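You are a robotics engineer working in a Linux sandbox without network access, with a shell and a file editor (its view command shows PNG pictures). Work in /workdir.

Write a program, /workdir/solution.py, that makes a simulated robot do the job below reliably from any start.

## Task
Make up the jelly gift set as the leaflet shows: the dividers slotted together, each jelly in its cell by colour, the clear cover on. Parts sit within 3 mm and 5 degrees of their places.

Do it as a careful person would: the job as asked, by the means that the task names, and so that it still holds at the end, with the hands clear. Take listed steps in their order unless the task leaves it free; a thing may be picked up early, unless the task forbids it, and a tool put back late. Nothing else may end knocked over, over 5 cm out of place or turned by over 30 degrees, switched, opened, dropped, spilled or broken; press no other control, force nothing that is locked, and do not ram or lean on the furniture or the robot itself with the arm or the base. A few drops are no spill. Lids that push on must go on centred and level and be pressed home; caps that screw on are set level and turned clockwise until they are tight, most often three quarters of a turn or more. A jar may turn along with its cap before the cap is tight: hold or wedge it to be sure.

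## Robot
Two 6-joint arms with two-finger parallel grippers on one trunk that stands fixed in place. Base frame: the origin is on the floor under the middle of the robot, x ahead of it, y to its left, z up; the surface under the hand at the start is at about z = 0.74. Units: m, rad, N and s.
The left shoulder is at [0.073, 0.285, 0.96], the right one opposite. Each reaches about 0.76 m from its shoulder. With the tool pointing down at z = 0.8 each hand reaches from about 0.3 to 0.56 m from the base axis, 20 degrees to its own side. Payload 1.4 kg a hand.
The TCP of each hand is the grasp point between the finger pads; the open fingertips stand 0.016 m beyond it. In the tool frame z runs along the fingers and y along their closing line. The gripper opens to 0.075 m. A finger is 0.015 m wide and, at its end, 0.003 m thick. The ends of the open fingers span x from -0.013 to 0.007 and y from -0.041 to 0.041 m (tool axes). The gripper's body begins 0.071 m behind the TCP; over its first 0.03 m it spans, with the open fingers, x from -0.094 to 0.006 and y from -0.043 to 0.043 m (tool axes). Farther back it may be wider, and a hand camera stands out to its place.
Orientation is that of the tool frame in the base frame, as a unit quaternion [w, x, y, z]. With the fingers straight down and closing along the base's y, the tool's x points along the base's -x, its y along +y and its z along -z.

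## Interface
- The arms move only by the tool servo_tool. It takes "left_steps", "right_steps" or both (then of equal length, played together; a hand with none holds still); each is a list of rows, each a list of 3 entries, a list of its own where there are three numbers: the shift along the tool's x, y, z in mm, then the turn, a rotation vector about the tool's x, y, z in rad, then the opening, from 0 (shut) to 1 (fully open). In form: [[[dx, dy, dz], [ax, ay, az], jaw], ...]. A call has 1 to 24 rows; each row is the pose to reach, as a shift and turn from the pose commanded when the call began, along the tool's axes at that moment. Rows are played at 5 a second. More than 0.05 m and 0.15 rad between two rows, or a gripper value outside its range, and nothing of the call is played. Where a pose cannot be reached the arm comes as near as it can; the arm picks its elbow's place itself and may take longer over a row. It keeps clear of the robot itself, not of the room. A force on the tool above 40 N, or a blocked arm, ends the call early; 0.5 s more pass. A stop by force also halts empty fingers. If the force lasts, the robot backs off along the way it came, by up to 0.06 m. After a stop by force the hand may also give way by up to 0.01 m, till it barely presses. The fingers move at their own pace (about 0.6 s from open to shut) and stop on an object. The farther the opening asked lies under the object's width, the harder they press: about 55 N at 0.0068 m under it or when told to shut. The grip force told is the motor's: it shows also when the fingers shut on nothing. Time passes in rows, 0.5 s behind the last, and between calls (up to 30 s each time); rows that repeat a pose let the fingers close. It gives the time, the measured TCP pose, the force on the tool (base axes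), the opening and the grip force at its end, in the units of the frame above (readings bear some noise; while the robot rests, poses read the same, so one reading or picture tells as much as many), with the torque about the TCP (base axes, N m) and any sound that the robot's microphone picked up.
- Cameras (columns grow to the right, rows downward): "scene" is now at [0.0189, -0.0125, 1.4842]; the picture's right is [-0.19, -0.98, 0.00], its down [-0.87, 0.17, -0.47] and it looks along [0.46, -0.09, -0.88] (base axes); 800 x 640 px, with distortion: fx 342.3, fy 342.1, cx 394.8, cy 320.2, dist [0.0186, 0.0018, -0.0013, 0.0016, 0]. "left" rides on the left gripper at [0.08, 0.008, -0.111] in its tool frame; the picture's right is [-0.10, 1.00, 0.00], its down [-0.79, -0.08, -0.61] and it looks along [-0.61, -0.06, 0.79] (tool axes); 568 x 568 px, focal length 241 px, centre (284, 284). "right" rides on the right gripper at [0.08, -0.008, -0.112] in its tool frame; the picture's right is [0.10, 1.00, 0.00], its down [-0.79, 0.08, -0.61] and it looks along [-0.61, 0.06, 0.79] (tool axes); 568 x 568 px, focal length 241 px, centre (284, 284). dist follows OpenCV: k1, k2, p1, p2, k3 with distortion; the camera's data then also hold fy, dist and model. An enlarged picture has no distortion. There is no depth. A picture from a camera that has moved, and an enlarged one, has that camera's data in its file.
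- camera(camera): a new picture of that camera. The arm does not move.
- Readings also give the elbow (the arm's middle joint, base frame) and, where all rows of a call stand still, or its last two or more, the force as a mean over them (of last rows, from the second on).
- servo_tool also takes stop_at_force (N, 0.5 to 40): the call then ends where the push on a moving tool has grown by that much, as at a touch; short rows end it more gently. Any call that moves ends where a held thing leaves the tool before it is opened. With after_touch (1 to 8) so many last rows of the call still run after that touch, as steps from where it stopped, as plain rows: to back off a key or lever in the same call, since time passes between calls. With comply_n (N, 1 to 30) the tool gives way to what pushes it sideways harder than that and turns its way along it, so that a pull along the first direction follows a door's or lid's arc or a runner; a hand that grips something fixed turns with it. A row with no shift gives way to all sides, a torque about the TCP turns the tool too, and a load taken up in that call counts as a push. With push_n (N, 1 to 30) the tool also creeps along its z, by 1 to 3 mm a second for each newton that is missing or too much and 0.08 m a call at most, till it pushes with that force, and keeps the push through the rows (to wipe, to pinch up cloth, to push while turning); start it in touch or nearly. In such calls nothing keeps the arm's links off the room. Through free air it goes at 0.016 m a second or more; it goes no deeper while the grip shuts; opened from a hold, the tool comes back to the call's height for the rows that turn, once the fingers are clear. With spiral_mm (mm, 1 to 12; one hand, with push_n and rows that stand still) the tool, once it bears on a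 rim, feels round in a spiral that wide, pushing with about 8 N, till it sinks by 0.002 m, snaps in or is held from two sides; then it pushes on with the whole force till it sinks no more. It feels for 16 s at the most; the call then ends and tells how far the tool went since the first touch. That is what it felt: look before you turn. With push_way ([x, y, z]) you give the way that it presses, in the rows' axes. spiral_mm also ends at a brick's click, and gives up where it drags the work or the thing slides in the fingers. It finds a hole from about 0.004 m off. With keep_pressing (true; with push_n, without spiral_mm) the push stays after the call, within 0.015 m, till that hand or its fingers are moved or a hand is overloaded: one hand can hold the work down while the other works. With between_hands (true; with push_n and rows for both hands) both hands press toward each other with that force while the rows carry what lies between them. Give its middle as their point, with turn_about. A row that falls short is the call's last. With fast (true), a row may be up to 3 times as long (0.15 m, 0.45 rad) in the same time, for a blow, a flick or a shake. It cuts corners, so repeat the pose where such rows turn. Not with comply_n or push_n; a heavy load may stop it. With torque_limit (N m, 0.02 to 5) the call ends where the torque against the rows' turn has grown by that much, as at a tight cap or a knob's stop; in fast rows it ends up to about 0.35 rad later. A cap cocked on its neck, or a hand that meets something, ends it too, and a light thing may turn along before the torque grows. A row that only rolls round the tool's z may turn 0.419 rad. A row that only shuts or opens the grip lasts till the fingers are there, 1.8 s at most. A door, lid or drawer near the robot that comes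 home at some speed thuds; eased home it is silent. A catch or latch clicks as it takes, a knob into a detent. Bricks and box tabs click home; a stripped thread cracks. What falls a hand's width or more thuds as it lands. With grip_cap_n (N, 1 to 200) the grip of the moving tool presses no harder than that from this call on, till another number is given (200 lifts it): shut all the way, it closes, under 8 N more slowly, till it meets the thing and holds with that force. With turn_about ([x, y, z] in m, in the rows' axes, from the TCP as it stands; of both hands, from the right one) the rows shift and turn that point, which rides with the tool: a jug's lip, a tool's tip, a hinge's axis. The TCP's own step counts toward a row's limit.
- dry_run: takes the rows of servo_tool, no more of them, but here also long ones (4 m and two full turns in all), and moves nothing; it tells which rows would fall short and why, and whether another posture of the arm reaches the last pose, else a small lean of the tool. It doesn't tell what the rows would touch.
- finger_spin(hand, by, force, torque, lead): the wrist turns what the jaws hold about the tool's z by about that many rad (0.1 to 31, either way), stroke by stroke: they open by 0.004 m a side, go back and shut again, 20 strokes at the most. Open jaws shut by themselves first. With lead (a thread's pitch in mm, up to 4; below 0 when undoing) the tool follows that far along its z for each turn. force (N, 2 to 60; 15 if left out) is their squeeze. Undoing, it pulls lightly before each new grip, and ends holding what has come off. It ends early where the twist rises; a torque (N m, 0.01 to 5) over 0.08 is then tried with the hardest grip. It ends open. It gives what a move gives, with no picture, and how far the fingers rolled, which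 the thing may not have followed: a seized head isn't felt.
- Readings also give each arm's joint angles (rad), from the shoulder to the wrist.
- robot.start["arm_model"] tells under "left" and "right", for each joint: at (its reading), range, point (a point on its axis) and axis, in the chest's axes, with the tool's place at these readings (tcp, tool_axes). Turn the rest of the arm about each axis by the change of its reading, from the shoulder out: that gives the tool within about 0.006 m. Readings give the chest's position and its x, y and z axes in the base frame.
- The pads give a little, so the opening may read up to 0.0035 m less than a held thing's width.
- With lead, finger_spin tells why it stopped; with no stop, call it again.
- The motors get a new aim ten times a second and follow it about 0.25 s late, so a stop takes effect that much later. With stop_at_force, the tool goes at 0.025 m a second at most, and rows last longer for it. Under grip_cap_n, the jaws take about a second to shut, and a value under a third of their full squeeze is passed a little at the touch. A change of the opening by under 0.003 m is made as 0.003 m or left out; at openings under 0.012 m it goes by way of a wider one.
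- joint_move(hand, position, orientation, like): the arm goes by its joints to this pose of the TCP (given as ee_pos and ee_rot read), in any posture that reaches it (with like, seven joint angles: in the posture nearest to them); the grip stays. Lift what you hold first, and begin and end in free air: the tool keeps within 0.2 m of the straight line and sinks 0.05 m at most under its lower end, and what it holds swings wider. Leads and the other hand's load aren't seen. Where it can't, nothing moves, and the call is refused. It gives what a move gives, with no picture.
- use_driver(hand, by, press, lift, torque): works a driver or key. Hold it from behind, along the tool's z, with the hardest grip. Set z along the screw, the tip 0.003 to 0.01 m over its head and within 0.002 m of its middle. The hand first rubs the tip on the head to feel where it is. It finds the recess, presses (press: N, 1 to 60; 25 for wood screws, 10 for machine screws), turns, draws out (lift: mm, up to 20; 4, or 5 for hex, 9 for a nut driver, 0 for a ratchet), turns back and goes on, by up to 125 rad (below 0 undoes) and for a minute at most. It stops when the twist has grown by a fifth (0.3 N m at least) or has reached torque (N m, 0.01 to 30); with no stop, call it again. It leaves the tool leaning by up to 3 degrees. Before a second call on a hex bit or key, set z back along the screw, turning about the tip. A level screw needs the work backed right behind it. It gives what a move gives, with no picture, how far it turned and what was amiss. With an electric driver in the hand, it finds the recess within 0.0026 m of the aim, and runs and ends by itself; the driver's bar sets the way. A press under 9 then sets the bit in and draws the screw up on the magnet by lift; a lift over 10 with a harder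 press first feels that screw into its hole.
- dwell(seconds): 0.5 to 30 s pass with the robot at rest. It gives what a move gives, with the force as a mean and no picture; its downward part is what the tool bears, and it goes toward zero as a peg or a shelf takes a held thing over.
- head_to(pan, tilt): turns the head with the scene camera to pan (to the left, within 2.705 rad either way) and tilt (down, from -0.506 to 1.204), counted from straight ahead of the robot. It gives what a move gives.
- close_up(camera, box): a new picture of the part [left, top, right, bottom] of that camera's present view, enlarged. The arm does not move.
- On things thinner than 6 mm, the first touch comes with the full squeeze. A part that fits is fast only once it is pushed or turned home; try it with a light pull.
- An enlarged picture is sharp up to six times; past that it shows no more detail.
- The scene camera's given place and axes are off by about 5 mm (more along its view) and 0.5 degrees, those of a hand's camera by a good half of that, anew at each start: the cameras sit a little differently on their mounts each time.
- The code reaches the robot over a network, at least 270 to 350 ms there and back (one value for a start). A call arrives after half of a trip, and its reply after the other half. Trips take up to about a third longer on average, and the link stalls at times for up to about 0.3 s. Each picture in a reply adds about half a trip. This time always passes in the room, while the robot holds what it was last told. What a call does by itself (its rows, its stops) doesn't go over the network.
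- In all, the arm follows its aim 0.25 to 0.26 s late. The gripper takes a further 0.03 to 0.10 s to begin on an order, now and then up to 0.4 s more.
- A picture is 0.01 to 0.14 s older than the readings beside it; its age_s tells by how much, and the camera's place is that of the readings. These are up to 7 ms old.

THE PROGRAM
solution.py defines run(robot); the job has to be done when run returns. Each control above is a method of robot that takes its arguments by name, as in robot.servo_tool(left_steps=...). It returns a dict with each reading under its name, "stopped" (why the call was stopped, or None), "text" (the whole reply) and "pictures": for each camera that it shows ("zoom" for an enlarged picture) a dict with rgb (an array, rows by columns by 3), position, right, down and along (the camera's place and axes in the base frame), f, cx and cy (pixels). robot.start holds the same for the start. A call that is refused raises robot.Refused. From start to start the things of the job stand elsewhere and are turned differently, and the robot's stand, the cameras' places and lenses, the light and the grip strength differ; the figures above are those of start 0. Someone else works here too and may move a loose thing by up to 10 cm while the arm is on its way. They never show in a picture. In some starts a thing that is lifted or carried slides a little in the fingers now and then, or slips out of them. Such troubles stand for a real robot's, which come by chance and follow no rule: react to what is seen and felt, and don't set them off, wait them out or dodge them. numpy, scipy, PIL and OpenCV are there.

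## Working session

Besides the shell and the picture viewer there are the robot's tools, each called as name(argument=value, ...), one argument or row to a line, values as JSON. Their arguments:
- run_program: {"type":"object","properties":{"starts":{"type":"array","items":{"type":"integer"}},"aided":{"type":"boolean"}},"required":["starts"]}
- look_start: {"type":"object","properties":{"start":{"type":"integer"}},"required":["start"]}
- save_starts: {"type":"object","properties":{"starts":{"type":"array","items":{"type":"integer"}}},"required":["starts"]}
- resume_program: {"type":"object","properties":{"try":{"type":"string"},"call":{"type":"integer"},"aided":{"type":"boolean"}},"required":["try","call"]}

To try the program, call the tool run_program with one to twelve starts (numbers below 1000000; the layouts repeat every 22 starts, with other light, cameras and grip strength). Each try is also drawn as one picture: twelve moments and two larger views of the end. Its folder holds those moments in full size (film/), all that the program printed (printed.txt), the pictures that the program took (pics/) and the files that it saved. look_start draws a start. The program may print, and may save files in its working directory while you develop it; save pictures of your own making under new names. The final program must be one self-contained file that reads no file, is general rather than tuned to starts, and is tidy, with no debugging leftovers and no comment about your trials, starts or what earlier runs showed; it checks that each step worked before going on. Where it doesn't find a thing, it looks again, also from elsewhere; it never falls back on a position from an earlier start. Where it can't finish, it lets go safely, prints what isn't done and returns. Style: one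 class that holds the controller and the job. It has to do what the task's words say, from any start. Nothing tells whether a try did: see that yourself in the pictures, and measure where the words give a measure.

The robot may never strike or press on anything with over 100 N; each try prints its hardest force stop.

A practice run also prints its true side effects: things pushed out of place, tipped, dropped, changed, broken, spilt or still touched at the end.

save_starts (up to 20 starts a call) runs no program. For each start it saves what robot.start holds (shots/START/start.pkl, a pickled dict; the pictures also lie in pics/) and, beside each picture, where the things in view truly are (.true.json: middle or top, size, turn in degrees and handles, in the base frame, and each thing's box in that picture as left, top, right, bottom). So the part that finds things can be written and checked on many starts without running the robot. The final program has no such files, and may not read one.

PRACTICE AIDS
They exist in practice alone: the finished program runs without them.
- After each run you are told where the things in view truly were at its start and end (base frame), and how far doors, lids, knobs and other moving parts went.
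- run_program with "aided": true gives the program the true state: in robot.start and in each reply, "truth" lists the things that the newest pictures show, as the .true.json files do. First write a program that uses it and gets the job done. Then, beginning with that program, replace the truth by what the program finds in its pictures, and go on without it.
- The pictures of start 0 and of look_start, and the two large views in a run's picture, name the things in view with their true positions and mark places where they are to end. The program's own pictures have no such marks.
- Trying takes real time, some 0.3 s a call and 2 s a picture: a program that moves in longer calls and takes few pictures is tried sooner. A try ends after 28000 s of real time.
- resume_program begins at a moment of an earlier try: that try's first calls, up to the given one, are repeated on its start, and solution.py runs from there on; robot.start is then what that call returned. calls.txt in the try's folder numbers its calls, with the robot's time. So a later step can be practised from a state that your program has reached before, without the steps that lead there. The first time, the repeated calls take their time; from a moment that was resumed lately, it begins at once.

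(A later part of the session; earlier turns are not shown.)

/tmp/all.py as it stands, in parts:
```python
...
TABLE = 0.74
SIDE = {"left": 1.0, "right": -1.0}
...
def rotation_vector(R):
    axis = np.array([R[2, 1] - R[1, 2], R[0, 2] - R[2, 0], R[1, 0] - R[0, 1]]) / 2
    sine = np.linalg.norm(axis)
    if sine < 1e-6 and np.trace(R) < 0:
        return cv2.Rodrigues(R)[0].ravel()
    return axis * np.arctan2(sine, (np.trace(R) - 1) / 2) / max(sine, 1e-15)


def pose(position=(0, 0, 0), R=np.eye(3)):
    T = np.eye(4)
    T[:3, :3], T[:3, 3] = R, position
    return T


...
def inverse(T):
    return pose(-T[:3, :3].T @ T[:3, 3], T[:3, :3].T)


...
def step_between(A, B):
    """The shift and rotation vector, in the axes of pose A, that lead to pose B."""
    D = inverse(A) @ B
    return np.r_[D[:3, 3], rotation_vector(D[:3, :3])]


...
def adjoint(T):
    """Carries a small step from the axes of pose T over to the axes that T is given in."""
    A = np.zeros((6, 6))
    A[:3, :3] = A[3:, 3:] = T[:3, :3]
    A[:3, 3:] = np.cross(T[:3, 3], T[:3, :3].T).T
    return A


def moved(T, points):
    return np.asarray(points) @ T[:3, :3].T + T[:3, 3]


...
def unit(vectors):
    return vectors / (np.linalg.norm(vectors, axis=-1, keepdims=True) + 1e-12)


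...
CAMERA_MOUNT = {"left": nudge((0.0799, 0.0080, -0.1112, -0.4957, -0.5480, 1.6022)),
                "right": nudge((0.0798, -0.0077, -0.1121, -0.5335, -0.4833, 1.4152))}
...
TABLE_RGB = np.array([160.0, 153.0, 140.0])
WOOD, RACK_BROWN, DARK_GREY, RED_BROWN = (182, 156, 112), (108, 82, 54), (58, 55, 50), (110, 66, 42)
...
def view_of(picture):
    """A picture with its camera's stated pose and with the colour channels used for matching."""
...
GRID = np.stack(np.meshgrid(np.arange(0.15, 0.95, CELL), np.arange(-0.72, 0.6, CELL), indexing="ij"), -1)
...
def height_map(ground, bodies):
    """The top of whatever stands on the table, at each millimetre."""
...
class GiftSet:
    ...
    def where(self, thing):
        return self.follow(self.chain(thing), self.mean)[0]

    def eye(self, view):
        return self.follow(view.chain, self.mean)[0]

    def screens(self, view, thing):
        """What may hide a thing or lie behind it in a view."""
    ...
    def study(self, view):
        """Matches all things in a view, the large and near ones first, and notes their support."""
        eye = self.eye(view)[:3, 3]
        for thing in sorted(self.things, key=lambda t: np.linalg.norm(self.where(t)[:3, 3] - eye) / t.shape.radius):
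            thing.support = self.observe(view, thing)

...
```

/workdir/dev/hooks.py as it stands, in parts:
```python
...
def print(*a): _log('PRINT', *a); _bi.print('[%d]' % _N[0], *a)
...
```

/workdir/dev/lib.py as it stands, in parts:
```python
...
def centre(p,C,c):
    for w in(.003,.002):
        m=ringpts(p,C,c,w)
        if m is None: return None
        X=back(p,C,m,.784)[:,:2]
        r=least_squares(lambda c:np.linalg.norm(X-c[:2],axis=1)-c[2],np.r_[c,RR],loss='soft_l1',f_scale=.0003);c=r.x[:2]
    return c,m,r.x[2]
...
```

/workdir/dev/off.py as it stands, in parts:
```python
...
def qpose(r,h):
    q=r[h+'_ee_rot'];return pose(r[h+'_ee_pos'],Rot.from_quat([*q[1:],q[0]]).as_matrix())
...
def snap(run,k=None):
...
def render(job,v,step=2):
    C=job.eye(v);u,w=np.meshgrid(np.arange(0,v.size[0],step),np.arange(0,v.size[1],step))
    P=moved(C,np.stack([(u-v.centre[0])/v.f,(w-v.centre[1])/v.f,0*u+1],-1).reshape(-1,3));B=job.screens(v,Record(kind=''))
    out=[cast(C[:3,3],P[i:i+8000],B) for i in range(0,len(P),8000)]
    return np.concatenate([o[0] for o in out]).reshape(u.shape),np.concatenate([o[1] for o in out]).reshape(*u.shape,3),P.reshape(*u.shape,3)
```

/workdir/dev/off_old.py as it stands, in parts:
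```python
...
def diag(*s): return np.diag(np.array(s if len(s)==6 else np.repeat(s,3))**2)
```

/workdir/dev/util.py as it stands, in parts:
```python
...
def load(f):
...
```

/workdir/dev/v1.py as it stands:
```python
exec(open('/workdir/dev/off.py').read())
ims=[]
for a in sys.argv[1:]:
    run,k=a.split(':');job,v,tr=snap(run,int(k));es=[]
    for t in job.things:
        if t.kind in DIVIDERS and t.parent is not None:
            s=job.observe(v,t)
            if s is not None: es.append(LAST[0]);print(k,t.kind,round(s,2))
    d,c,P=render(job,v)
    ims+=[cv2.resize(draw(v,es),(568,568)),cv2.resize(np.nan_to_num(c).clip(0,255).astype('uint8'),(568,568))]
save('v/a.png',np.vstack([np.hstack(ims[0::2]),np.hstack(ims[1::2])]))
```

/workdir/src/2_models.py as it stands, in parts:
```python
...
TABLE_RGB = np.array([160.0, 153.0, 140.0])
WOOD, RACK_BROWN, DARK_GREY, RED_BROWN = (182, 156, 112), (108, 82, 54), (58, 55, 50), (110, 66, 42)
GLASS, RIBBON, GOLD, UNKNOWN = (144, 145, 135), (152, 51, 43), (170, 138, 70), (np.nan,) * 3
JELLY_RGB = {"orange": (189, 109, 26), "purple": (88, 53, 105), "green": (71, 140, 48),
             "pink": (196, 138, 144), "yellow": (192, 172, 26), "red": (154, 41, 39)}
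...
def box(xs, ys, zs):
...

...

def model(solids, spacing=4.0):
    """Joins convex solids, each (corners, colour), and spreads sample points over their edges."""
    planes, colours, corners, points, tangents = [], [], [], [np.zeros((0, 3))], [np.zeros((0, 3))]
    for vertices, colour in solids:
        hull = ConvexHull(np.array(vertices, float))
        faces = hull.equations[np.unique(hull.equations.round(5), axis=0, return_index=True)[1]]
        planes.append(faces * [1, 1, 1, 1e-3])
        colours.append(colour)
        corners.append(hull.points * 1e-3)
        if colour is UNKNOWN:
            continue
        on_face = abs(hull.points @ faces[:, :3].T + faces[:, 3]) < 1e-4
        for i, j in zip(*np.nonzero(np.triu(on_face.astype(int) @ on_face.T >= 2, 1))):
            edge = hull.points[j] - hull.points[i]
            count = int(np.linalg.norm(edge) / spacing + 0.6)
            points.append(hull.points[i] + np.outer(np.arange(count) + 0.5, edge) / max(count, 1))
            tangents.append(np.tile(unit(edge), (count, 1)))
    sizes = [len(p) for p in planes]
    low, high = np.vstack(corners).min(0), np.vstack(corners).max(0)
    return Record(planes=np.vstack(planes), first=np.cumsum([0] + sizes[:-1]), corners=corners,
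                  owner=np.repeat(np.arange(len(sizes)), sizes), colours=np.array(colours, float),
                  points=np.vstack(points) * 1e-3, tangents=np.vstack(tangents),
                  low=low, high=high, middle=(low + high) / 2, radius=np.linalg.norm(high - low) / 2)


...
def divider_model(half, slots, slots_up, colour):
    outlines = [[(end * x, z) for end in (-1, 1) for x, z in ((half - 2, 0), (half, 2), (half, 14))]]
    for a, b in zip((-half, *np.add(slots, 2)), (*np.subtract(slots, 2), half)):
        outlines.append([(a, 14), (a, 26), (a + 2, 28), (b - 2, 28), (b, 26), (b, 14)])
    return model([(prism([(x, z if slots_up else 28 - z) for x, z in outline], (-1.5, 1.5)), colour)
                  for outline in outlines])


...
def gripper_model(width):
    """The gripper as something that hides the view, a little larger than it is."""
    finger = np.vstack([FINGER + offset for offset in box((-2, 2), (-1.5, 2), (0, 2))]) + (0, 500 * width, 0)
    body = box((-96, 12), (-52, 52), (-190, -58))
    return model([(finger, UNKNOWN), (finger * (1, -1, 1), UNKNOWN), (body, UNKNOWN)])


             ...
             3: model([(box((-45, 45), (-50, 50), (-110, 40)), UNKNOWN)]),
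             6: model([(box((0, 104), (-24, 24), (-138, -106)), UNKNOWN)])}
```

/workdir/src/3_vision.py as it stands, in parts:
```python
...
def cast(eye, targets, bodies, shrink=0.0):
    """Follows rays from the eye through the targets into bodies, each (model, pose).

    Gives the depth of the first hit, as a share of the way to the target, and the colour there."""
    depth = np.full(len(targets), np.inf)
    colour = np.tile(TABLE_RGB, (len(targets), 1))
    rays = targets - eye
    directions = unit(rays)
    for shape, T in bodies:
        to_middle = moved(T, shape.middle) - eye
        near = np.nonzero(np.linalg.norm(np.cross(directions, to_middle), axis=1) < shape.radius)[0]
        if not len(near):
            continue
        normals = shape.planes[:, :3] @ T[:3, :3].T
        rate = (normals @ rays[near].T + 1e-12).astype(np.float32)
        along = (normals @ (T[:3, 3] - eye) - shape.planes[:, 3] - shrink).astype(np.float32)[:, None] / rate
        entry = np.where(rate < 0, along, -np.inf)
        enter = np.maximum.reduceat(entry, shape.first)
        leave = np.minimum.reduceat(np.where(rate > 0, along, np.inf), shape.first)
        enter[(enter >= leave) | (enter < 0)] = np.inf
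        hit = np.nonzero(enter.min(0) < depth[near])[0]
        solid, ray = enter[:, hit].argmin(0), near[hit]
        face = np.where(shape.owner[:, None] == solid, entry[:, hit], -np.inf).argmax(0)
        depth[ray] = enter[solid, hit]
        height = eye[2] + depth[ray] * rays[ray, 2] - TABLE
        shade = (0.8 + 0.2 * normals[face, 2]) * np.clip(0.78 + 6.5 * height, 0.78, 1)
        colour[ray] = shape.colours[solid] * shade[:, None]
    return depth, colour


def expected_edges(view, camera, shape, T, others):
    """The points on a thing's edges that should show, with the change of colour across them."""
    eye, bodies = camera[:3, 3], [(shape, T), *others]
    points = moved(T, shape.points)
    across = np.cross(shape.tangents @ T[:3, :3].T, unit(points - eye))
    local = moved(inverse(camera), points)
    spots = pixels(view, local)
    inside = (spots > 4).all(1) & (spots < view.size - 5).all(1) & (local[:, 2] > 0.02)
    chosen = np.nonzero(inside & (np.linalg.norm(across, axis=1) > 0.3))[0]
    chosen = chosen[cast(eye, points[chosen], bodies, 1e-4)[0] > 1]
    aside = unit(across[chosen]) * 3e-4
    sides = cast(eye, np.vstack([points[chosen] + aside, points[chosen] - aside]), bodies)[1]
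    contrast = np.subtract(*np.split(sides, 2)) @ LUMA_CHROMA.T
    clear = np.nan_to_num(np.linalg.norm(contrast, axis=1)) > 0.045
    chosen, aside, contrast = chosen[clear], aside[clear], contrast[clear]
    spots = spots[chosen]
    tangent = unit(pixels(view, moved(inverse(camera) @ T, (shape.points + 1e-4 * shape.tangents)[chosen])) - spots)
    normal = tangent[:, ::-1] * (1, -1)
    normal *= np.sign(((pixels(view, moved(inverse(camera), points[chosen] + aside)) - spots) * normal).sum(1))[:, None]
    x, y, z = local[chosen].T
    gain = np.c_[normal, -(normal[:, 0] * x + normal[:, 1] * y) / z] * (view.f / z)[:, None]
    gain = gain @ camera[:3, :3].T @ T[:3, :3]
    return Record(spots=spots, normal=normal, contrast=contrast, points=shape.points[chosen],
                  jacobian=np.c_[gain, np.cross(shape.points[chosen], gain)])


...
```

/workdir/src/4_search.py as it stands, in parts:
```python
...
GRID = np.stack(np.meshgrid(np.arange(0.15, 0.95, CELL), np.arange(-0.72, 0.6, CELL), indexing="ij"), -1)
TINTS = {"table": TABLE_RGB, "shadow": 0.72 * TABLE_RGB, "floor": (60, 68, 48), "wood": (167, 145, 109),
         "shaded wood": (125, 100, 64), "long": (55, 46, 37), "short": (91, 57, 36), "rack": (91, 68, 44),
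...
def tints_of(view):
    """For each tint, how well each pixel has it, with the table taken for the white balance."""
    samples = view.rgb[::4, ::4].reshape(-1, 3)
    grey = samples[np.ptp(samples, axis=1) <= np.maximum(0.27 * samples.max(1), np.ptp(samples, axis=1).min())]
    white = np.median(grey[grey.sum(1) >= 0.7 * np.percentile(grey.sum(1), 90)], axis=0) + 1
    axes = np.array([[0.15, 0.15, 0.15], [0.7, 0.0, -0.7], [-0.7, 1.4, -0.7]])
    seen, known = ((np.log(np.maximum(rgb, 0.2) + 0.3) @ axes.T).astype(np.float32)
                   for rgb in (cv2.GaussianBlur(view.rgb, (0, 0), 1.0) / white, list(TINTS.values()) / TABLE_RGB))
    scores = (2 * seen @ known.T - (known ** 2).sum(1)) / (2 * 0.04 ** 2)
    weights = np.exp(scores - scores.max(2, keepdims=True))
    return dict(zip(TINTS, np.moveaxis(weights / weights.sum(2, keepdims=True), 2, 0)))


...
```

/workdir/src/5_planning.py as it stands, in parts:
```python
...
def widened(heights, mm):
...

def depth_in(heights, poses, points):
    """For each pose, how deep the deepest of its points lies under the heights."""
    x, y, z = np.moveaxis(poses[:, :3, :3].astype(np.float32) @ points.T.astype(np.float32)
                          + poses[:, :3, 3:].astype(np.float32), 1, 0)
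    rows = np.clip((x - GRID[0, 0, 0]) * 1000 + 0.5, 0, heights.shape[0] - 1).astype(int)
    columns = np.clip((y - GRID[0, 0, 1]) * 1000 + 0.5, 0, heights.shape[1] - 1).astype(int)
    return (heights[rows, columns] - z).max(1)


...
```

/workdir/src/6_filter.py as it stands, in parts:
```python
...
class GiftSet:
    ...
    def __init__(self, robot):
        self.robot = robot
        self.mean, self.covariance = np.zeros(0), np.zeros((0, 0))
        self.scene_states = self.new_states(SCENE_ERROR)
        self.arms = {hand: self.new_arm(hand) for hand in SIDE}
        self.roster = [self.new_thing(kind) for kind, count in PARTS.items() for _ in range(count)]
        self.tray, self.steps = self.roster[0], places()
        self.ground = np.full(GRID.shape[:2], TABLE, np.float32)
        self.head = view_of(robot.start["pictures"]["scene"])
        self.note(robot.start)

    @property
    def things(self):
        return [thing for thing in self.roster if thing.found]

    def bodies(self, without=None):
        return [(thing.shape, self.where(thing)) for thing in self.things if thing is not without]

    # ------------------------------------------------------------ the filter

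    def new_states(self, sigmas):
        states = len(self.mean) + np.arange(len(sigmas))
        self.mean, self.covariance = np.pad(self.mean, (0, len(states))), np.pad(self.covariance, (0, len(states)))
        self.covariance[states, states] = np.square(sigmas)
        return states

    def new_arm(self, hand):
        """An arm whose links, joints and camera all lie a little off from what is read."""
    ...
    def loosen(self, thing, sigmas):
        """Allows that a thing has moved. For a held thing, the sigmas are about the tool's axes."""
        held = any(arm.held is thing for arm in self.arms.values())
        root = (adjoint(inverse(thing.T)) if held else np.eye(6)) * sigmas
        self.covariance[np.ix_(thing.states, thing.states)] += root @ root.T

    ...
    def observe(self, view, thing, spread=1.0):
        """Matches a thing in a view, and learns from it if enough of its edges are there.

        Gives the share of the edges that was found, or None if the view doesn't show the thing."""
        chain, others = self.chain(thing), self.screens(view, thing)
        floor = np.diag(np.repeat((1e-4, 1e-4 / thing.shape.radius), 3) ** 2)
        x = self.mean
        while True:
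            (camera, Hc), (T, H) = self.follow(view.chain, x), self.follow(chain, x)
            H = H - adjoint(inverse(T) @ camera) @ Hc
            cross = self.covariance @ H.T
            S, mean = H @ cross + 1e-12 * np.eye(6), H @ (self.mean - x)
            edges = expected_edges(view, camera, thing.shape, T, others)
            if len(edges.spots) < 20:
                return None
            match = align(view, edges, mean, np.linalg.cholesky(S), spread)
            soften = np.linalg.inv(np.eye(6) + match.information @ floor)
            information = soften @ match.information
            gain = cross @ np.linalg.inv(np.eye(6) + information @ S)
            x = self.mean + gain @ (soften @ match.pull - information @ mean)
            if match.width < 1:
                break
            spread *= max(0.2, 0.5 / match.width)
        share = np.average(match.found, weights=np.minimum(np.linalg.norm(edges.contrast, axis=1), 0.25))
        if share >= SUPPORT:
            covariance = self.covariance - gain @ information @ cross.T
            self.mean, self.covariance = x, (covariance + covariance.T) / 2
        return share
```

View /workdir/v/a.png

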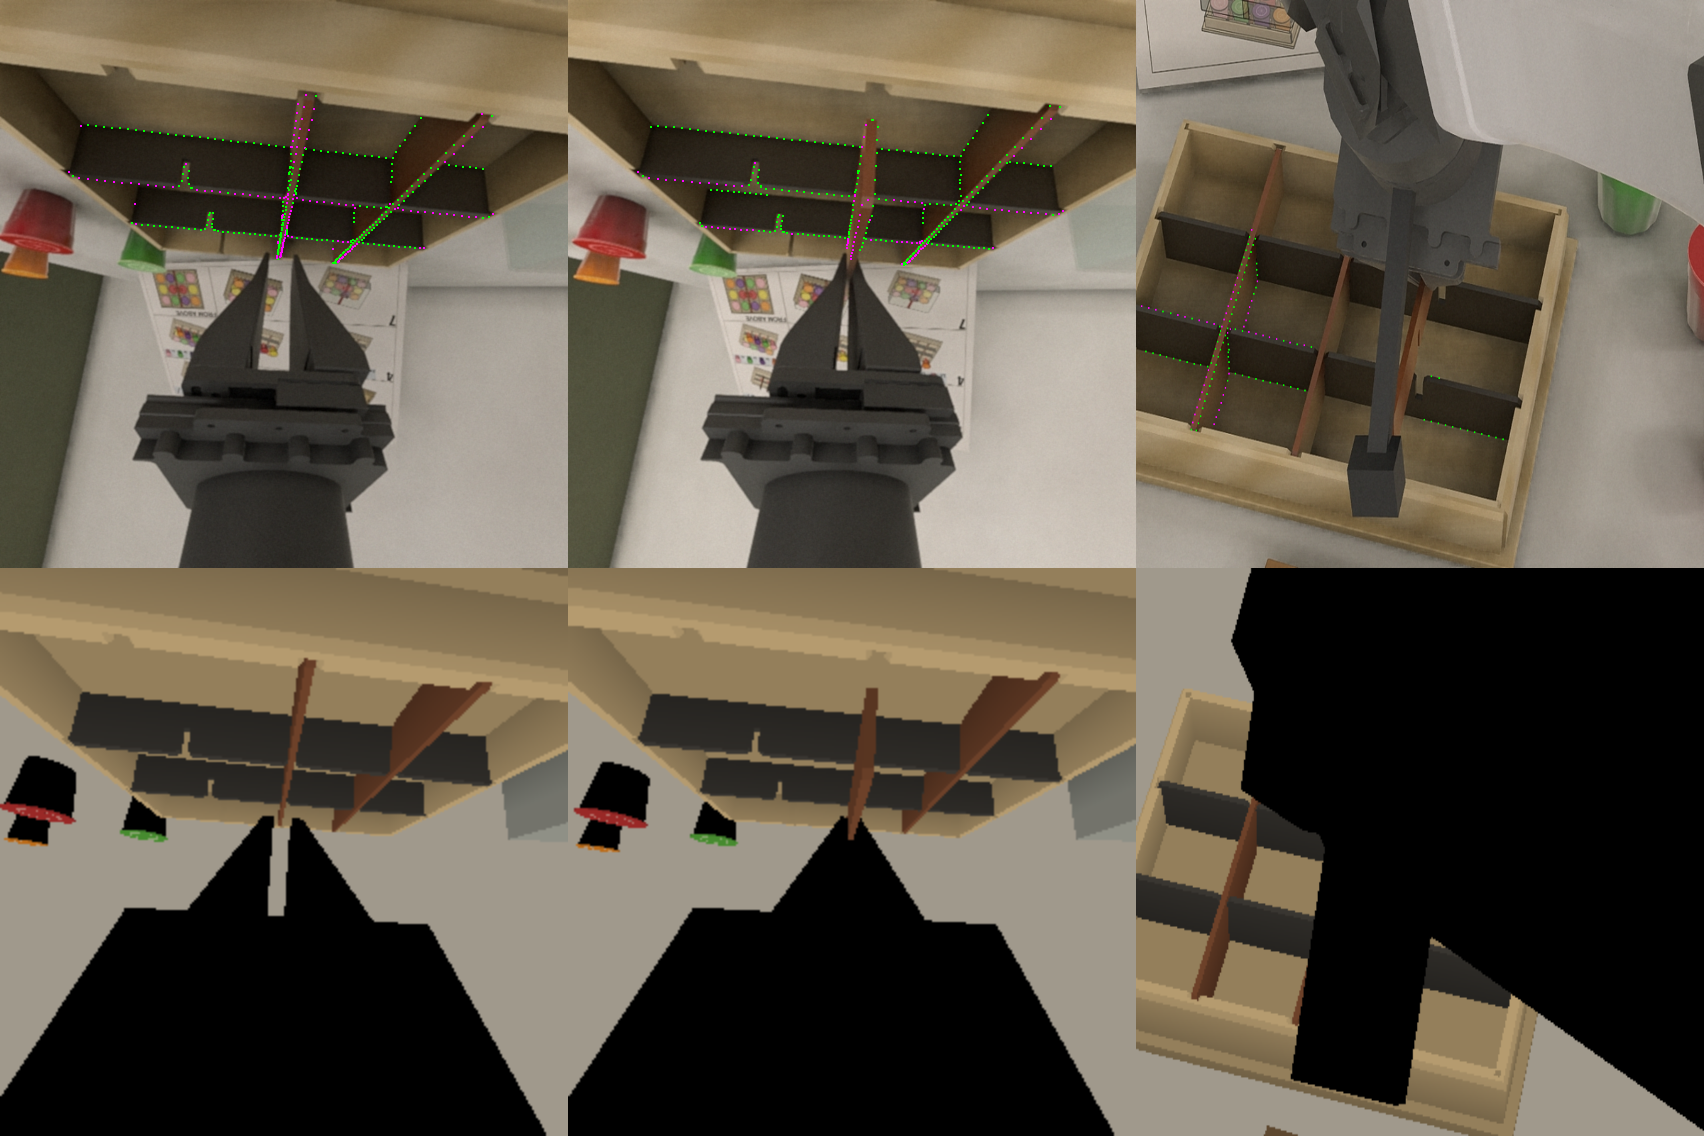

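```bash
cd /workdir && cat > dev/v2.py <<'E'
exec(open('/workdir/dev/off.py').read())
def cast2(eye,targets,bodies):
    depth=np.full(len(targets),np.inf);col=np.tile(TABLE_RGB,(len(targets),1));N=np.tile([0,0,1.],(len(targets),1));rays=targets-eye
    for shape,T in bodies:
        near=np.nonzero(np.linalg.norm(np.cross(unit(rays),moved(T,shape.middle)-eye),axis=1)<shape.radius)[0]
        if not len(near): continue
        normals=shape.planes[:,:3]@T[:3,:3].T;rate=(normals@rays[near].T+1e-12).astype(np.float32)
        along=(normals@(T[:3,3]-eye)-shape.planes[:,3]).astype(np.float32)[:,None]/rate;entry=np.where(rate<0,along,-np.inf)
        enter=np.maximum.reduceat(entry,shape.first);leave=np.minimum.reduceat(np.where(rate>0,along,np.inf),shape.first);enter[(enter>=leave)|(enter<0)]=np.inf
        hit=np.nonzero(enter.min(0)<depth[near])[0];solid,ray=enter[:,hit].argmin(0),near[hit];face=np.where(shape.owner[:,None]==solid,entry[:,hit],-np.inf).argmax(0)
        depth[ray]=enter[solid,hit];col[ray]=shape.colours[solid];N[ray]=normals[face]
    t=np.isinf(depth);depth[t]=(TABLE-eye[2])/np.minimum(rays[t,2],-1e-3)
    return eye+depth[:,None]*rays,N,col
az=np.arange(8)*np.pi/4+.2;AZ=np.c_[np.cos(az),np.sin(az)];DS=np.array([2,4,7,11,16,23,32,45,62])*1e-3
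def sky(H,P,N):
    P=P+N*.0015;Q=P[:,None,None,:2]+AZ[:,None]*DS[:,None];ij=np.clip(((Q-GRID[0,0])*1000+.5).astype(int),0,np.array(H.shape)-1)
    th=np.arctan(np.maximum((H[ij[...,0],ij[...,1]]-P[:,2,None,None])/DS,0).max(2));nh=N[:,:2]@AZ.T
    return np.maximum(N[:,2:]*np.cos(th)**2+nh*(np.pi/2-th-np.sin(2*th)/2),0).mean(1),np.cos(th).mean(1)**2
D=[]
for a in '012_start13:6 012_start13:12 012_start13:28 012_start13:36 012_start13:104 012_start13:108 012_start13:120 012_start13:128 012_start13:163 012_start13:181 012_start13:199 012_start13:198 012_start0:6 012_start0:12 012_start0:89 012_start0:90'.split():
    run,k=a.split(':');k=min(snap(run),key=lambda x:abs(x-int(k)));job,v,tr=snap(run,k);C=job.eye(v)
    u,w=np.meshgrid(np.arange(0,v.size[0],3),np.arange(0,v.size[1],3));T=moved(C,np.stack([(u-v.centre[0])/v.f,(w-v.centre[1])/v.f,0*u+1],-1).reshape(-1,3));B=job.screens(v,Record(kind=''))
    P,N,c=map(np.concatenate,zip(*[cast2(C[:3,3],T[i:i+8000],B) for i in range(0,len(T),8000)]))
    H=cv2.dilate(height_map(job.ground if job.ground is not None else np.full(GRID.shape[:2],TABLE,np.float32),[(t.shape,job.where(t)) for t in job.things if t.kind!='cover' and not(t.parent and t.parent.kind=='arm')]),np.ones((2,2)))
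    Vv,O=sky(H,P,N);rgb=v.rgb[w,u].reshape(-1,3);key=(np.nan_to_num(c)@[1,3,7]+N@[5,11,17]).reshape(u.shape).astype('f4')
    ok=(ndimage.maximum_filter(key,2)==ndimage.minimum_filter(key,2)).ravel()&np.isfinite(c[:,0])
    tab=ok&(c==TABLE_RGB).all(1)&(Vv>.9)&(np.linalg.norm(P[:,:2]-[.5,-.1],axis=1)<.25);white=np.median(rgb[tab],0) if tab.sum()>50 else TABLE_RGB;print(a,white,end='; ')
    D.append(np.c_[c,N[:,2],Vv,O,P[:,2]-TABLE,rgb/white*TABLE_RGB][ok])
D=np.vstack(D);print()
for name,col in dict(wood=WOOD,long=DARK_GREY,short=RED_BROWN,rack=RACK_BROWN,table=TABLE_RGB).items():
    for lab,sel in (('up',D[:,3]>.9),('side',abs(D[:,3])<.2)):
        d=D[(D[:,:3]==col).all(1)&sel];s=''
        for lo in np.arange(0,1,.1):
            e=d[(d[:,4]>=lo)&(d[:,4]<lo+.1+1e-6)]
            if len(e)>15: q=e[:,7:].sum(1)/sum(col);s+=' %.1f:%.2f±%.2f'%(lo,np.median(q),np.subtract(*np.percentile(q,[75,25]))/1.35)
        if len(d): print(name,lab,np.median(d[:,7:]/d[:,7:].sum(1,keepdims=True),0)*sum(col),s)
E
python3 dev/v2.py
```

```text
012_start13:6 [176. 170. 162.]; 012_start13:12 [140. 134. 126.]; 012_start13:28 [157. 152. 144.]; 012_start13:36 [159. 152. 141.]; 012_start13:104 [169. 164. 155.]; 012_start13:108 [164. 158. 144.]; 012_start13:120 [171. 165. 151.]; 012_start13:128 [161. 154. 143.]; 012_start13:163 [160. 153. 140.]; 012_start13:181 [160. 153. 140.]; 012_start13:199 [161. 153. 143.]; 012_start13:198 [175. 167. 157.]; 012_start0:6 [158. 148. 130.]; 012_start0:12 [155. 145. 127.]; 012_start0:89 [168. 160. 140.]; 012_start0:90 [156. 148. 130.]; 
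wood up [182.8056 156.5605 110.5127]  0.1:0.35±0.12 0.2:0.35±0.07 0.3:0.38±0.09 0.4:0.42±0.10 0.5:0.57±0.16 0.6:0.55±0.13 0.7:0.59±0.07 0.8:0.70±0.13 0.9:0.90±0.07
wood side [184.9315 156.5986 108.3412]  0.0:0.41±0.14 0.1:0.42±0.10 0.2:0.33±0.14 0.3:0.39±0.14 0.4:0.64±0.16 0.5:0.77±0.09
long up [60.4507 55.3695 47.2208]  0.9:0.93±0.13
long side [67.2026 56.0712 39.6486]  0.0:0.30±0.10 0.1:0.42±0.10 0.2:0.49±0.09 0.3:0.53±0.10 0.4:0.66±0.11 0.5:0.81±0.09
short up [104.0061  67.6534  46.2171]  0.9:0.93±0.11
short side [111.7949  68.7881  37.3447]  0.2:0.38±0.14 0.3:0.44±0.12 0.4:0.54±0.17 0.5:0.94±0.11
rack up [109.7125  82.0822  52.0153]  0.2:0.38±0.12 0.3:0.45±0.13 0.4:0.51±0.12 0.5:0.56±0.11 0.6:0.66±0.12 0.7:0.70±0.14 0.8:0.71±0.21 0.9:1.15±0.12
rack side [111.6127  82.0088  50.3654]  0.0:0.45±0.09 0.1:0.45±0.06 0.2:0.48±0.05 0.3:0.43±0.08 0.4:0.65±0.09 0.5:0.68±0.05
table up [160.7363 153.1495 139.0455]  0.0:0.69±0.09 0.1:0.67±0.15 0.2:0.60±0.23 0.3:0.56±0.23 0.4:0.55±0.17 0.5:0.69±0.17 0.6:0.82±0.13 0.7:0.89±0.09 0.8:0.94±0.08 0.9:1.00±0.16
```

```bash
cd /workdir && cp -r src /tmp/src_bak1 && cat > dev/r6.py <<'E'
exec(open('/workdir/dev/off.py').read())
for d in sys.argv[1:]:
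  R=pickle.load(open(d+'/rec.pkl','rb'))
  def st(p): return view_of(dict(p,rgb=np.zeros((8,8,3)))).stated
  for h in SIDE:
    M=inverse(qpose(R[0][2],h))@st(R[0][2]['pictures'][h]);E=[]
    for (n0,_,r0),(n,kw,r) in zip(R,R[1:]):
        if n=='camera' and kw['camera']==h and n0=='servo_tool': E.append(step_between(qpose(r0,h),st(r['pictures'][h])@inverse(M)))
    E=np.array(E)*1e3;print(d,h,len(E),'med',np.median(E,0).round(2),'mad',np.median(abs(E-np.median(E,0)),0).round(2),'max',abs(E).max(0).round(1),'vs const',(step_between(pose(),CAMERA_MOUNT[h]@inverse(M))*1e3).round(2))
E
python3 dev/r6.py runs/012_start13 runs/012_start0; cat dev/s1.py dev/p1.py
```

```text
runs/012_start13 left 15 med [ 0.25  0.19 -0.01 -0.08 -0.07  1.25] mad [0.32 0.17 0.15 0.66 0.48 0.55] max [0.6 0.7 0.5 4.1 2.2 3. ] vs const [ 0.13  0.19 -0.25  0.57 -0.84  0.84]
runs/012_start13 right 55 med [-0.15 -0.28  0.02 -1.01  0.54  0.89] mad [0.2  0.2  0.26 0.59 0.77 0.51] max [1.4 0.9 0.8 4.2 2.9 2.1] vs const [-0.01  0.32 -0.06 -1.03  0.7  -0.17]
runs/012_start0 left 13 med [ 0.71 -0.32  0.09  0.56  0.72  0.39] mad [0.23 0.25 0.16 0.7  0.65 0.58] max [1.4 0.8 0.4 5.1 2.8 7.1] vs const [ 0.13 -0.51  0.14  1.16  0.1   1.48]
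runs/012_start0 right 23 med [-0.39 -0.71  0.11  0.49 -1.56  0.34] mad [0.15 0.19 0.23 0.71 0.46 0.79] max [1.2 2.5 1.4 3.9 4.  5. ] vs const [ 0.08 -0.29  0.    0.45 -0.63 -0.15]
exec(open('dev/off.py').read())
class Fake:
    def __init__(s,i): s.i=i;s.start=pickle.load(open(f'shots/{i}/start.pkl','rb'));s.n=iter('lrlr')
    def close_up(s,camera,box): return dict(pictures=dict(zoom=load(f'sv/{s.i}/{next(s.n)}.pk')))
GiftSet.park=lambda s,a:None
_o=GiftSet.observe;SH=[]
def obs(s,v,t,spread=1.):
    r=_o(s,v,t,spread);SH.append((t.kind,r));return r
GiftSet.observe=obs
ims=[];W={}
for i in range(22):
    t=time.time();job=GiftSet(Fake(i));job.note(load(f'sv/{i}/l.pk')['last']);SH.clear();job.survey()
    err=[min([np.linalg.norm(job.where(th)[:2,3]-T[:2,3]) for th in job.things if th.kind==k]+[1]) for k,T in true_things(i)]
    print(i,len(job.things),'err %.0f'%(max(err)*1e3),' '.join('%s%.0f'%(k[0],100*(r or 0)) for k,r in SH),'%.1fs'%(time.time()-t))
    H=height_map(job.ground,job.bodies());ims.append(cv2.applyColorMap(np.clip((H-.74)*2500,0,255).astype('uint8')[::-1,::-1],cv2.COLORMAP_TURBO)[...,::-1])
    W[i]=(job.ground,[(th.kind,job.where(th)) for th in job.roster])
pickle.dump(W,open('dev/worlds.pkl','wb'))
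save('v/a.png',grid(ims,6,300))
exec(open('dev/off.py').read())
W=pickle.load(open('dev/worlds.pkl','rb'))
def tilt(w,job): 
    T=job.where(w.thing)@w.grip;return np.degrees(np.arccos(-T[2,2]))
def mk(i):
    job=GiftSet(Record(start=pickle.load(open(f'shots/{i}/start.pkl','rb'))));job.ground=W[i][0]
    for th,(k,T) in zip(job.roster,W[i][1]): th.T=T;th.home=T;th.found=True
    return job
for i in map(int,sys.argv[1:]):
    job=mk(i);t=time.time();out=[];w=job.better_stand()
    if w: d=step_between(job.tray.T,w.goal);out.append('TRAY %s %s %.0f c%.1f|'%(w.arm.hand[0],((w.goal-job.tray.T)[:2,3]*1e3).round(),np.degrees(d[5]),w.cost));job.tray.T=w.goal
    t1=time.time()-t
    for n in range(30):
        st=job.open_places()
        if not st: break
        w=job.next_way(st[0])
        if not np.isfinite(w.cost): out.append('STUCK '+str([p.kind for p in st[0]]));break
        out.append('%s%s%s%d%s:%.0f'%('' if w.base else '>',w.thing.kind[:2],w.arm.hand[0].upper(),round(tilt(w,job)),('%+.0f'%((w.grip@[*PAD,1])[0]*1e3) if w.thing.kind in DIVIDERS else 'w' if w.thing.kind=='cover' and w.width>.02 else ''),w.cost))
        w.thing.parent,w.thing.T=w.base,w.goal
    print(i,' '.join(out),'%.0f/%.0fs'%(t1,time.time()-t),flush=True)
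```

```bash
cd /workdir && cat > dev/r6.py <<'E'
exec(open('/workdir/dev/off.py').read())
for d in sys.argv[1:]:
  R=pickle.load(open(d+'/rec.pkl','rb'))
  def st(p): return view_of(dict(p,rgb=np.zeros((8,8,3)))).stated
  for h in SIDE:
    M=inverse(CAMERA_MOUNT[h]);E=[];F=[]
    df=lambda A,B:np.r_[(B-A)[:3,3],rotation_vector(B[:3,:3]@A[:3,:3].T)]*1e3
    for (n0,_,r0),(n,kw,r) in zip(R,R[1:]):
        if n=='camera' and kw['camera']==h and n0=='servo_tool': P=st(r['pictures'][h])@M;E.append(df(qpose(r0,h),P));F.append(step_between(qpose(r0,h),P)*1e3)
    for E in (np.array(E),np.array(F)): print(d,h,len(E),'med',np.median(E,0).round(2),'mad',np.median(abs(E-np.median(E,0)),0).round(2))
    print('   start',df(qpose(R[0][2],h),st(R[0][2]['pictures'][h])@M).round(2))
  h='left';print([ (r[h+'_ee_pos'],r[h+'_ee_rot']) for n,k,r in R if n=='servo_tool' and 'right_steps' in k][2:7])
E
python3 dev/r6.py runs/012_start13 runs/012_start0
```

```text
runs/012_start13 left 15 med [ 0.15 -0.03 -0.32  1.08  0.27 -0.06] mad [0.13 0.14 0.24 0.83 0.81 0.54]
runs/012_start13 left 15 med [ 0.12  0.    0.24 -0.65  0.77  0.41] mad [0.32 0.17 0.15 0.66 0.48 0.55]
   start [ 0.13 -0.19 -0.25  0.57  0.84  0.84]
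runs/012_start13 right 55 med [ 0.59 -0.31  0.    0.76  0.44 -0.71] mad [0.19 0.17 0.22 0.64 0.81 0.53]
runs/012_start13 right 55 med [-0.14 -0.6   0.07  0.02 -0.16  1.07] mad [0.2  0.2  0.26 0.59 0.77 0.51]
   start [-0.02 -0.32 -0.05 -1.03 -0.7  -0.17]
[([0.2507, 0.45, 0.9818], [0.0, -0.319, 0.948, 0.002]), ([0.2507, 0.45, 0.9818], [0.0, -0.318, 0.948, 0.002]), ([0.2507, 0.45, 0.9818], [0.0, -0.318, 0.948, 0.002]), ([0.2507, 0.4499, 0.9819], [0.0, -0.318, 0.948, 0.002]), ([0.2507, 0.4499, 0.9819], [0.0, -0.318, 0.948, 0.002])]
runs/012_start0 left 13 med [-0.05  0.76 -0.24  0.81  0.29  0.95] mad [0.24 0.17 0.09 1.07 0.81 0.66]
runs/012_start0 left 13 med [ 0.58  0.18 -0.04 -0.6   0.62 -1.09] mad [0.23 0.25 0.16 0.7  0.65 0.58]
   start [ 0.14  0.5   0.14  1.15 -0.11  1.49]
runs/012_start0 right 23 med [ 0.49  0.43  0.11  0.91  0.04 -0.54] mad [0.15 0.15 0.17 0.53 0.94 0.67]
runs/012_start0 right 23 med [-0.46 -0.42  0.11  0.04 -0.93  0.49] mad [0.15 0.19 0.23 0.71 0.46 0.79]
   start [ 0.08  0.29  0.    0.45  0.63 -0.15]
[([0.2487, 0.4496, 0.9812], [0.001, -0.321, 0.947, 0.001]), ([0.2487, 0.4495, 0.9813], [0.001, -0.321, 0.947, 0.001]), ([0.2487, 0.4495, 0.9813], [0.001, -0.321, 0.947, 0.001]), ([0.2487, 0.4494, 0.9813], [0.001, -0.321, 0.947, 0.001]), ([0.2487, 0.4494, 0.9813], [0.001, -0.321, 0.947, 0.001])]
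```

```bash
cd /workdir && python3 - <<'E'
import re
def sub(f,a,b,n=1):
    s=open(f).read();assert a in s,(f,a);open(f,'w').write(s.replace(a,b) if n==0 else s.replace(a,b,n))
v='src/3_vision.py'
sub(v,'''    Gives the depth of the first hit, as a share of the way to the target, and the colour there."""
    depth = np.full(len(targets), np.inf)
    colour = np.tile(TABLE_RGB, (len(targets), 1))
    rays = targets - eye
''','''    Gives the depth of the first hit, as a share of the way to the target, and its colour and normal."""
    rays = targets - eye
    depth = (TABLE - 0.003 - eye[2]) / np.minimum(rays[:, 2], -1e-3)
    colour, facing = np.tile(TABLE_RGB, (len(rays), 1)), np.tile((0.0, 0.0, 1.0), (len(rays), 1))
''')
sub(v,'''        depth[ray] = enter[solid, hit]
        height = eye[2] + depth[ray] * rays[ray, 2] - TABLE
        shade = (0.8 + 0.2 * normals[face, 2]) * np.clip(0.78 + 6.5 * height, 0.78, 1)
        colour[ray] = shape.colours[solid] * shade[:, None]
    return depth, colour


def expected_edges(view, camera, shape, T, others):''','''        depth[ray], colour[ray], facing[ray] = enter[solid, hit], shape.colours[solid], normals[face]
    return depth, colour, facing


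def appearance(eye, targets, bodies, heights):
    """The colours seen toward the targets. A surface is the darker, the less of the sky it sees."""
    depth, colour, facing = cast(eye, targets, bodies)
    points = eye + depth[:, None] * (targets - eye) + 0.0015 * facing
    around = height_at(heights, *(points[:, k, None, None] + np.outer(COMPASS[:, k], HORIZON) for k in (0, 1)))
    horizon = np.arctan(((around - np.maximum(points[:, 2], TABLE)[:, None, None]) / HORIZON).max(2).clip(0))
    sky = facing[:, 2:] * np.cos(horizon) ** 2 + facing[:, :2] @ COMPASS.T * (np.pi / 2 - horizon - np.sin(2 * horizon) / 2)
    openness = np.minimum(sky.clip(0).mean(1) / (0.5 + 0.5 * facing[:, 2].clip(0)), 1)
    darkest = np.where((colour == TABLE_RGB).all(1), 0.7, 0.34)
    return colour * ((0.87 + 0.1 * facing[:, 2]) * (darkest + (1 - darkest) * openness ** 2.5))[:, None]


def expected_edges(view, camera, shape, T, others, heights):''')
sub(v,"sides = cast(eye, np.vstack([points[chosen] + aside, points[chosen] - aside]), bodies)[1]","sides = appearance(eye, np.vstack([points[chosen] + aside, points[chosen] - aside]), bodies, heights)")
sub(v,'''/ TABLE_RGB

''','''/ TABLE_RGB
COMPASS = np.array([(np.cos(a), np.sin(a)) for a in np.arange(8) * np.pi / 4])
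HORIZON = np.array([2, 4, 7, 11, 16, 23, 32, 45, 62]) * 1e-3

''')
p='src/5_planning.py'
sub(p,'''    rows = np.clip((x - GRID[0, 0, 0]) * 1000 + 0.5, 0, heights.shape[0] - 1).astype(int)
    columns = np.clip((y - GRID[0, 0, 1]) * 1000 + 0.5, 0, heights.shape[1] - 1).astype(int)
    return (heights[rows, columns] - z).max(1)
''','''    return (height_at(heights, x, y) - z).max(1)
''')
sub(p,'''def depth_in(''','''def height_at(heights, x, y):
    rows = np.clip((x - GRID[0, 0, 0]) * 1000 + 0.5, 0, heights.shape[0] - 1).astype(int)
    columns = np.clip((y - GRID[0, 0, 1]) * 1000 + 0.5, 0, heights.shape[1] - 1).astype(int)
    return heights[rows, columns]


def depth_in(''')
sub('src/4_search.py','TINTS = {','BARE_TABLE = np.full(GRID.shape[:2], TABLE, np.float32)\nTINTS = {')
f='src/6_filter.py'
sub(f,'self.ground = np.full(GRID.shape[:2], TABLE, np.float32)','self.ground = BARE_TABLE')
sub(f,'''        floor = np.diag(''','''        standing = [other for other in (thing, *self.things) if other.kind not in ("cover", "fingertips") and not self.holder(other)]
        heights = widened(height_map(BARE_TABLE, [(other.shape, self.where(other)) for other in standing]), 1)
        floor = np.diag(''')
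sub(f,'thing.shape, T, others)','thing.shape, T, others, heights)')
sub(f,'''        held = any(arm.held is thing for arm in self.arms.values())
        root = (adjoint(inverse(thing.T)) if held else np.eye(6)) * sigmas''','''        root = (adjoint(inverse(thing.T)) if self.holder(thing) else np.eye(6)) * sigmas''')
sub(f,'''    # ------------------------------------------------------------ the filter
''','''    def holder(self, thing):
        return next((arm for arm in self.arms.values() if arm.held is thing), None)

    # ------------------------------------------------------------ the filter
''')
m='src/2_models.py'
sub(m,'def model(solids, spacing=4.0):','def model(solids, spacing=4.0, least=0):')
sub(m,'count = int(np.linalg.norm(edge) / spacing + 0.6)','count = max(int(np.linalg.norm(edge) / spacing + 0.6), least)')
sub(m,'''                  for outline in outlines])''','''                  for outline in outlines], least=3)''')
sub(m,'''    body = box((-96, 12), (-52, 52), (-190, -58))
    return model([(finger, UNKNOWN), (finger * (1, -1, 1), UNKNOWN), (body, UNKNOWN)])''','''    solids = (finger, finger * (1, -1, 1), box((-96, 12), (-52, 52), (-110, -58)), box((-80, -8), (-36, 36), (-200, -110)))
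    return model([(solid, UNKNOWN) for solid in solids])''')
sub(m,'6: model([(box((0, 104), (-24, 24), (-138, -106)), UNKNOWN)])}','6: model([(box((-10, 80), (-13, 13), (-132, -116)), UNKNOWN), (box((70, 106), (-22, 22), (-140, -104)), UNKNOWN)])}')
sub(m,'(110, 66, 42)','(108, 68, 43)')
sub('dev/off.py','''    out=[cast(C[:3,3],P[i:i+8000],B) for i in range(0,len(P),8000)]
    return np.concatenate([o[0] for o in out]).reshape(u.shape),np.concatenate([o[1] for o in out]).reshape(*u.shape,3),P.reshape(*u.shape,3)''','''    H=widened(height_map(BARE_TABLE,[(t.shape,job.where(t)) for t in job.things if t.kind!='cover' and not job.holder(t)]),1)
    return np.concatenate([appearance(C[:3,3],P[i:i+8000],B,H) for i in range(0,len(P),8000)]).reshape(*u.shape,3)''')
sub('dev/v1.py','d,c,P=render','c=render')
E
cat > dev/v3.py <<'E'
exec(open('/workdir/dev/off.py').read())
from collections import defaultdict
S=defaultdict(list);t0=time.time();n=0
for run in sys.argv[1:]:
    for k in snap(run)[::2]:
        job,v,tr=snap(run,k);old=[t.support for t in job.things];job.study(v);n+=1
        for t,o in zip(job.things,old):
            if o is not None and t.support is not None and (not v.arm or np.linalg.norm(job.where(t)[:3,3]-job.eye(v)[:3,3])<.25):
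                S[(t.kind if t.kind not in JELLY_RGB else 'jelly','held' if job.holder(t) else 'tray' if t.parent else '','hand' if v.arm else 'scene')].append((o,t.support))
for key,a in sorted(S.items()): a=np.array(a);print(key,len(a),'old',np.percentile(a[:,0],[0,10,50]).round(2),'new',np.percentile(a[:,1],[0,10,50]).round(2))
print((time.time()-t0)/n)
E
rm -f v/a.png; python3 dev/v1.py 012_start13:181 012_start13:163 012_start13:199 & python3 dev/v3.py 012_start13 012_start0; wait
```

```text
181 short 0.54
181 short 0.73
181 long 0.74
181 long 0.73
163 short 0.86
163 short 0.83
163 long 0.78
163 long 0.69
199 short 0.81
199 short 0.87
199 long 0.84
199 long 0.87
('cover', '', 'hand') 4 old [0.66 0.67 0.69] new [0.76 0.76 0.77]
('cover', '', 'scene') 1 old [0.56 0.56 0.56] new [0.88 0.88 0.88]
('jelly', '', 'hand') 3 old [0.9  0.91 0.93] new [0.92 0.92 0.92]
('long', '', 'hand') 15 old [0.6  0.64 0.7 ] new [0.69 0.72 0.76]
('long', 'held', 'hand') 19 old [0.8  0.88 0.92] new [0.84 0.92 0.97]
('long', 'held', 'scene') 1 old [0.99 0.99 0.99] new [1. 1. 1.]
('long', 'tray', 'hand') 38 old [0.04 0.5  0.74] new [0.08 0.44 0.74]
('long', 'tray', 'scene') 9 old [0.87 0.88 0.93] new [0.81 0.85 0.9 ]
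('long rack', '', 'hand') 13 old [0.35 0.67 0.94] new [0.71 0.93 0.96]
('short', '', 'hand') 12 old [0.52 0.57 0.74] new [0.55 0.62 0.79]
('short', 'held', 'hand') 11 old [0.52 0.56 0.68] new [0.8  0.81 0.9 ]
('short', 'tray', 'hand') 15 old [0.33 0.45 0.7 ] new [0.53 0.62 0.73]
('short', 'tray', 'scene') 2 old [0.33 0.34 0.4 ] new [0.77 0.78 0.84]
('short rack', '', 'hand') 6 old [0.84 0.84 0.87] new [0.89 0.89 0.94]
('tray', '', 'hand') 37 old [0.65 0.7  0.75] new [0.57 0.59 0.7 ]
('tray', '', 'scene') 6 old [0.58 0.59 0.74] new [0.56 0.57 0.61]
0.2729332173456911
```

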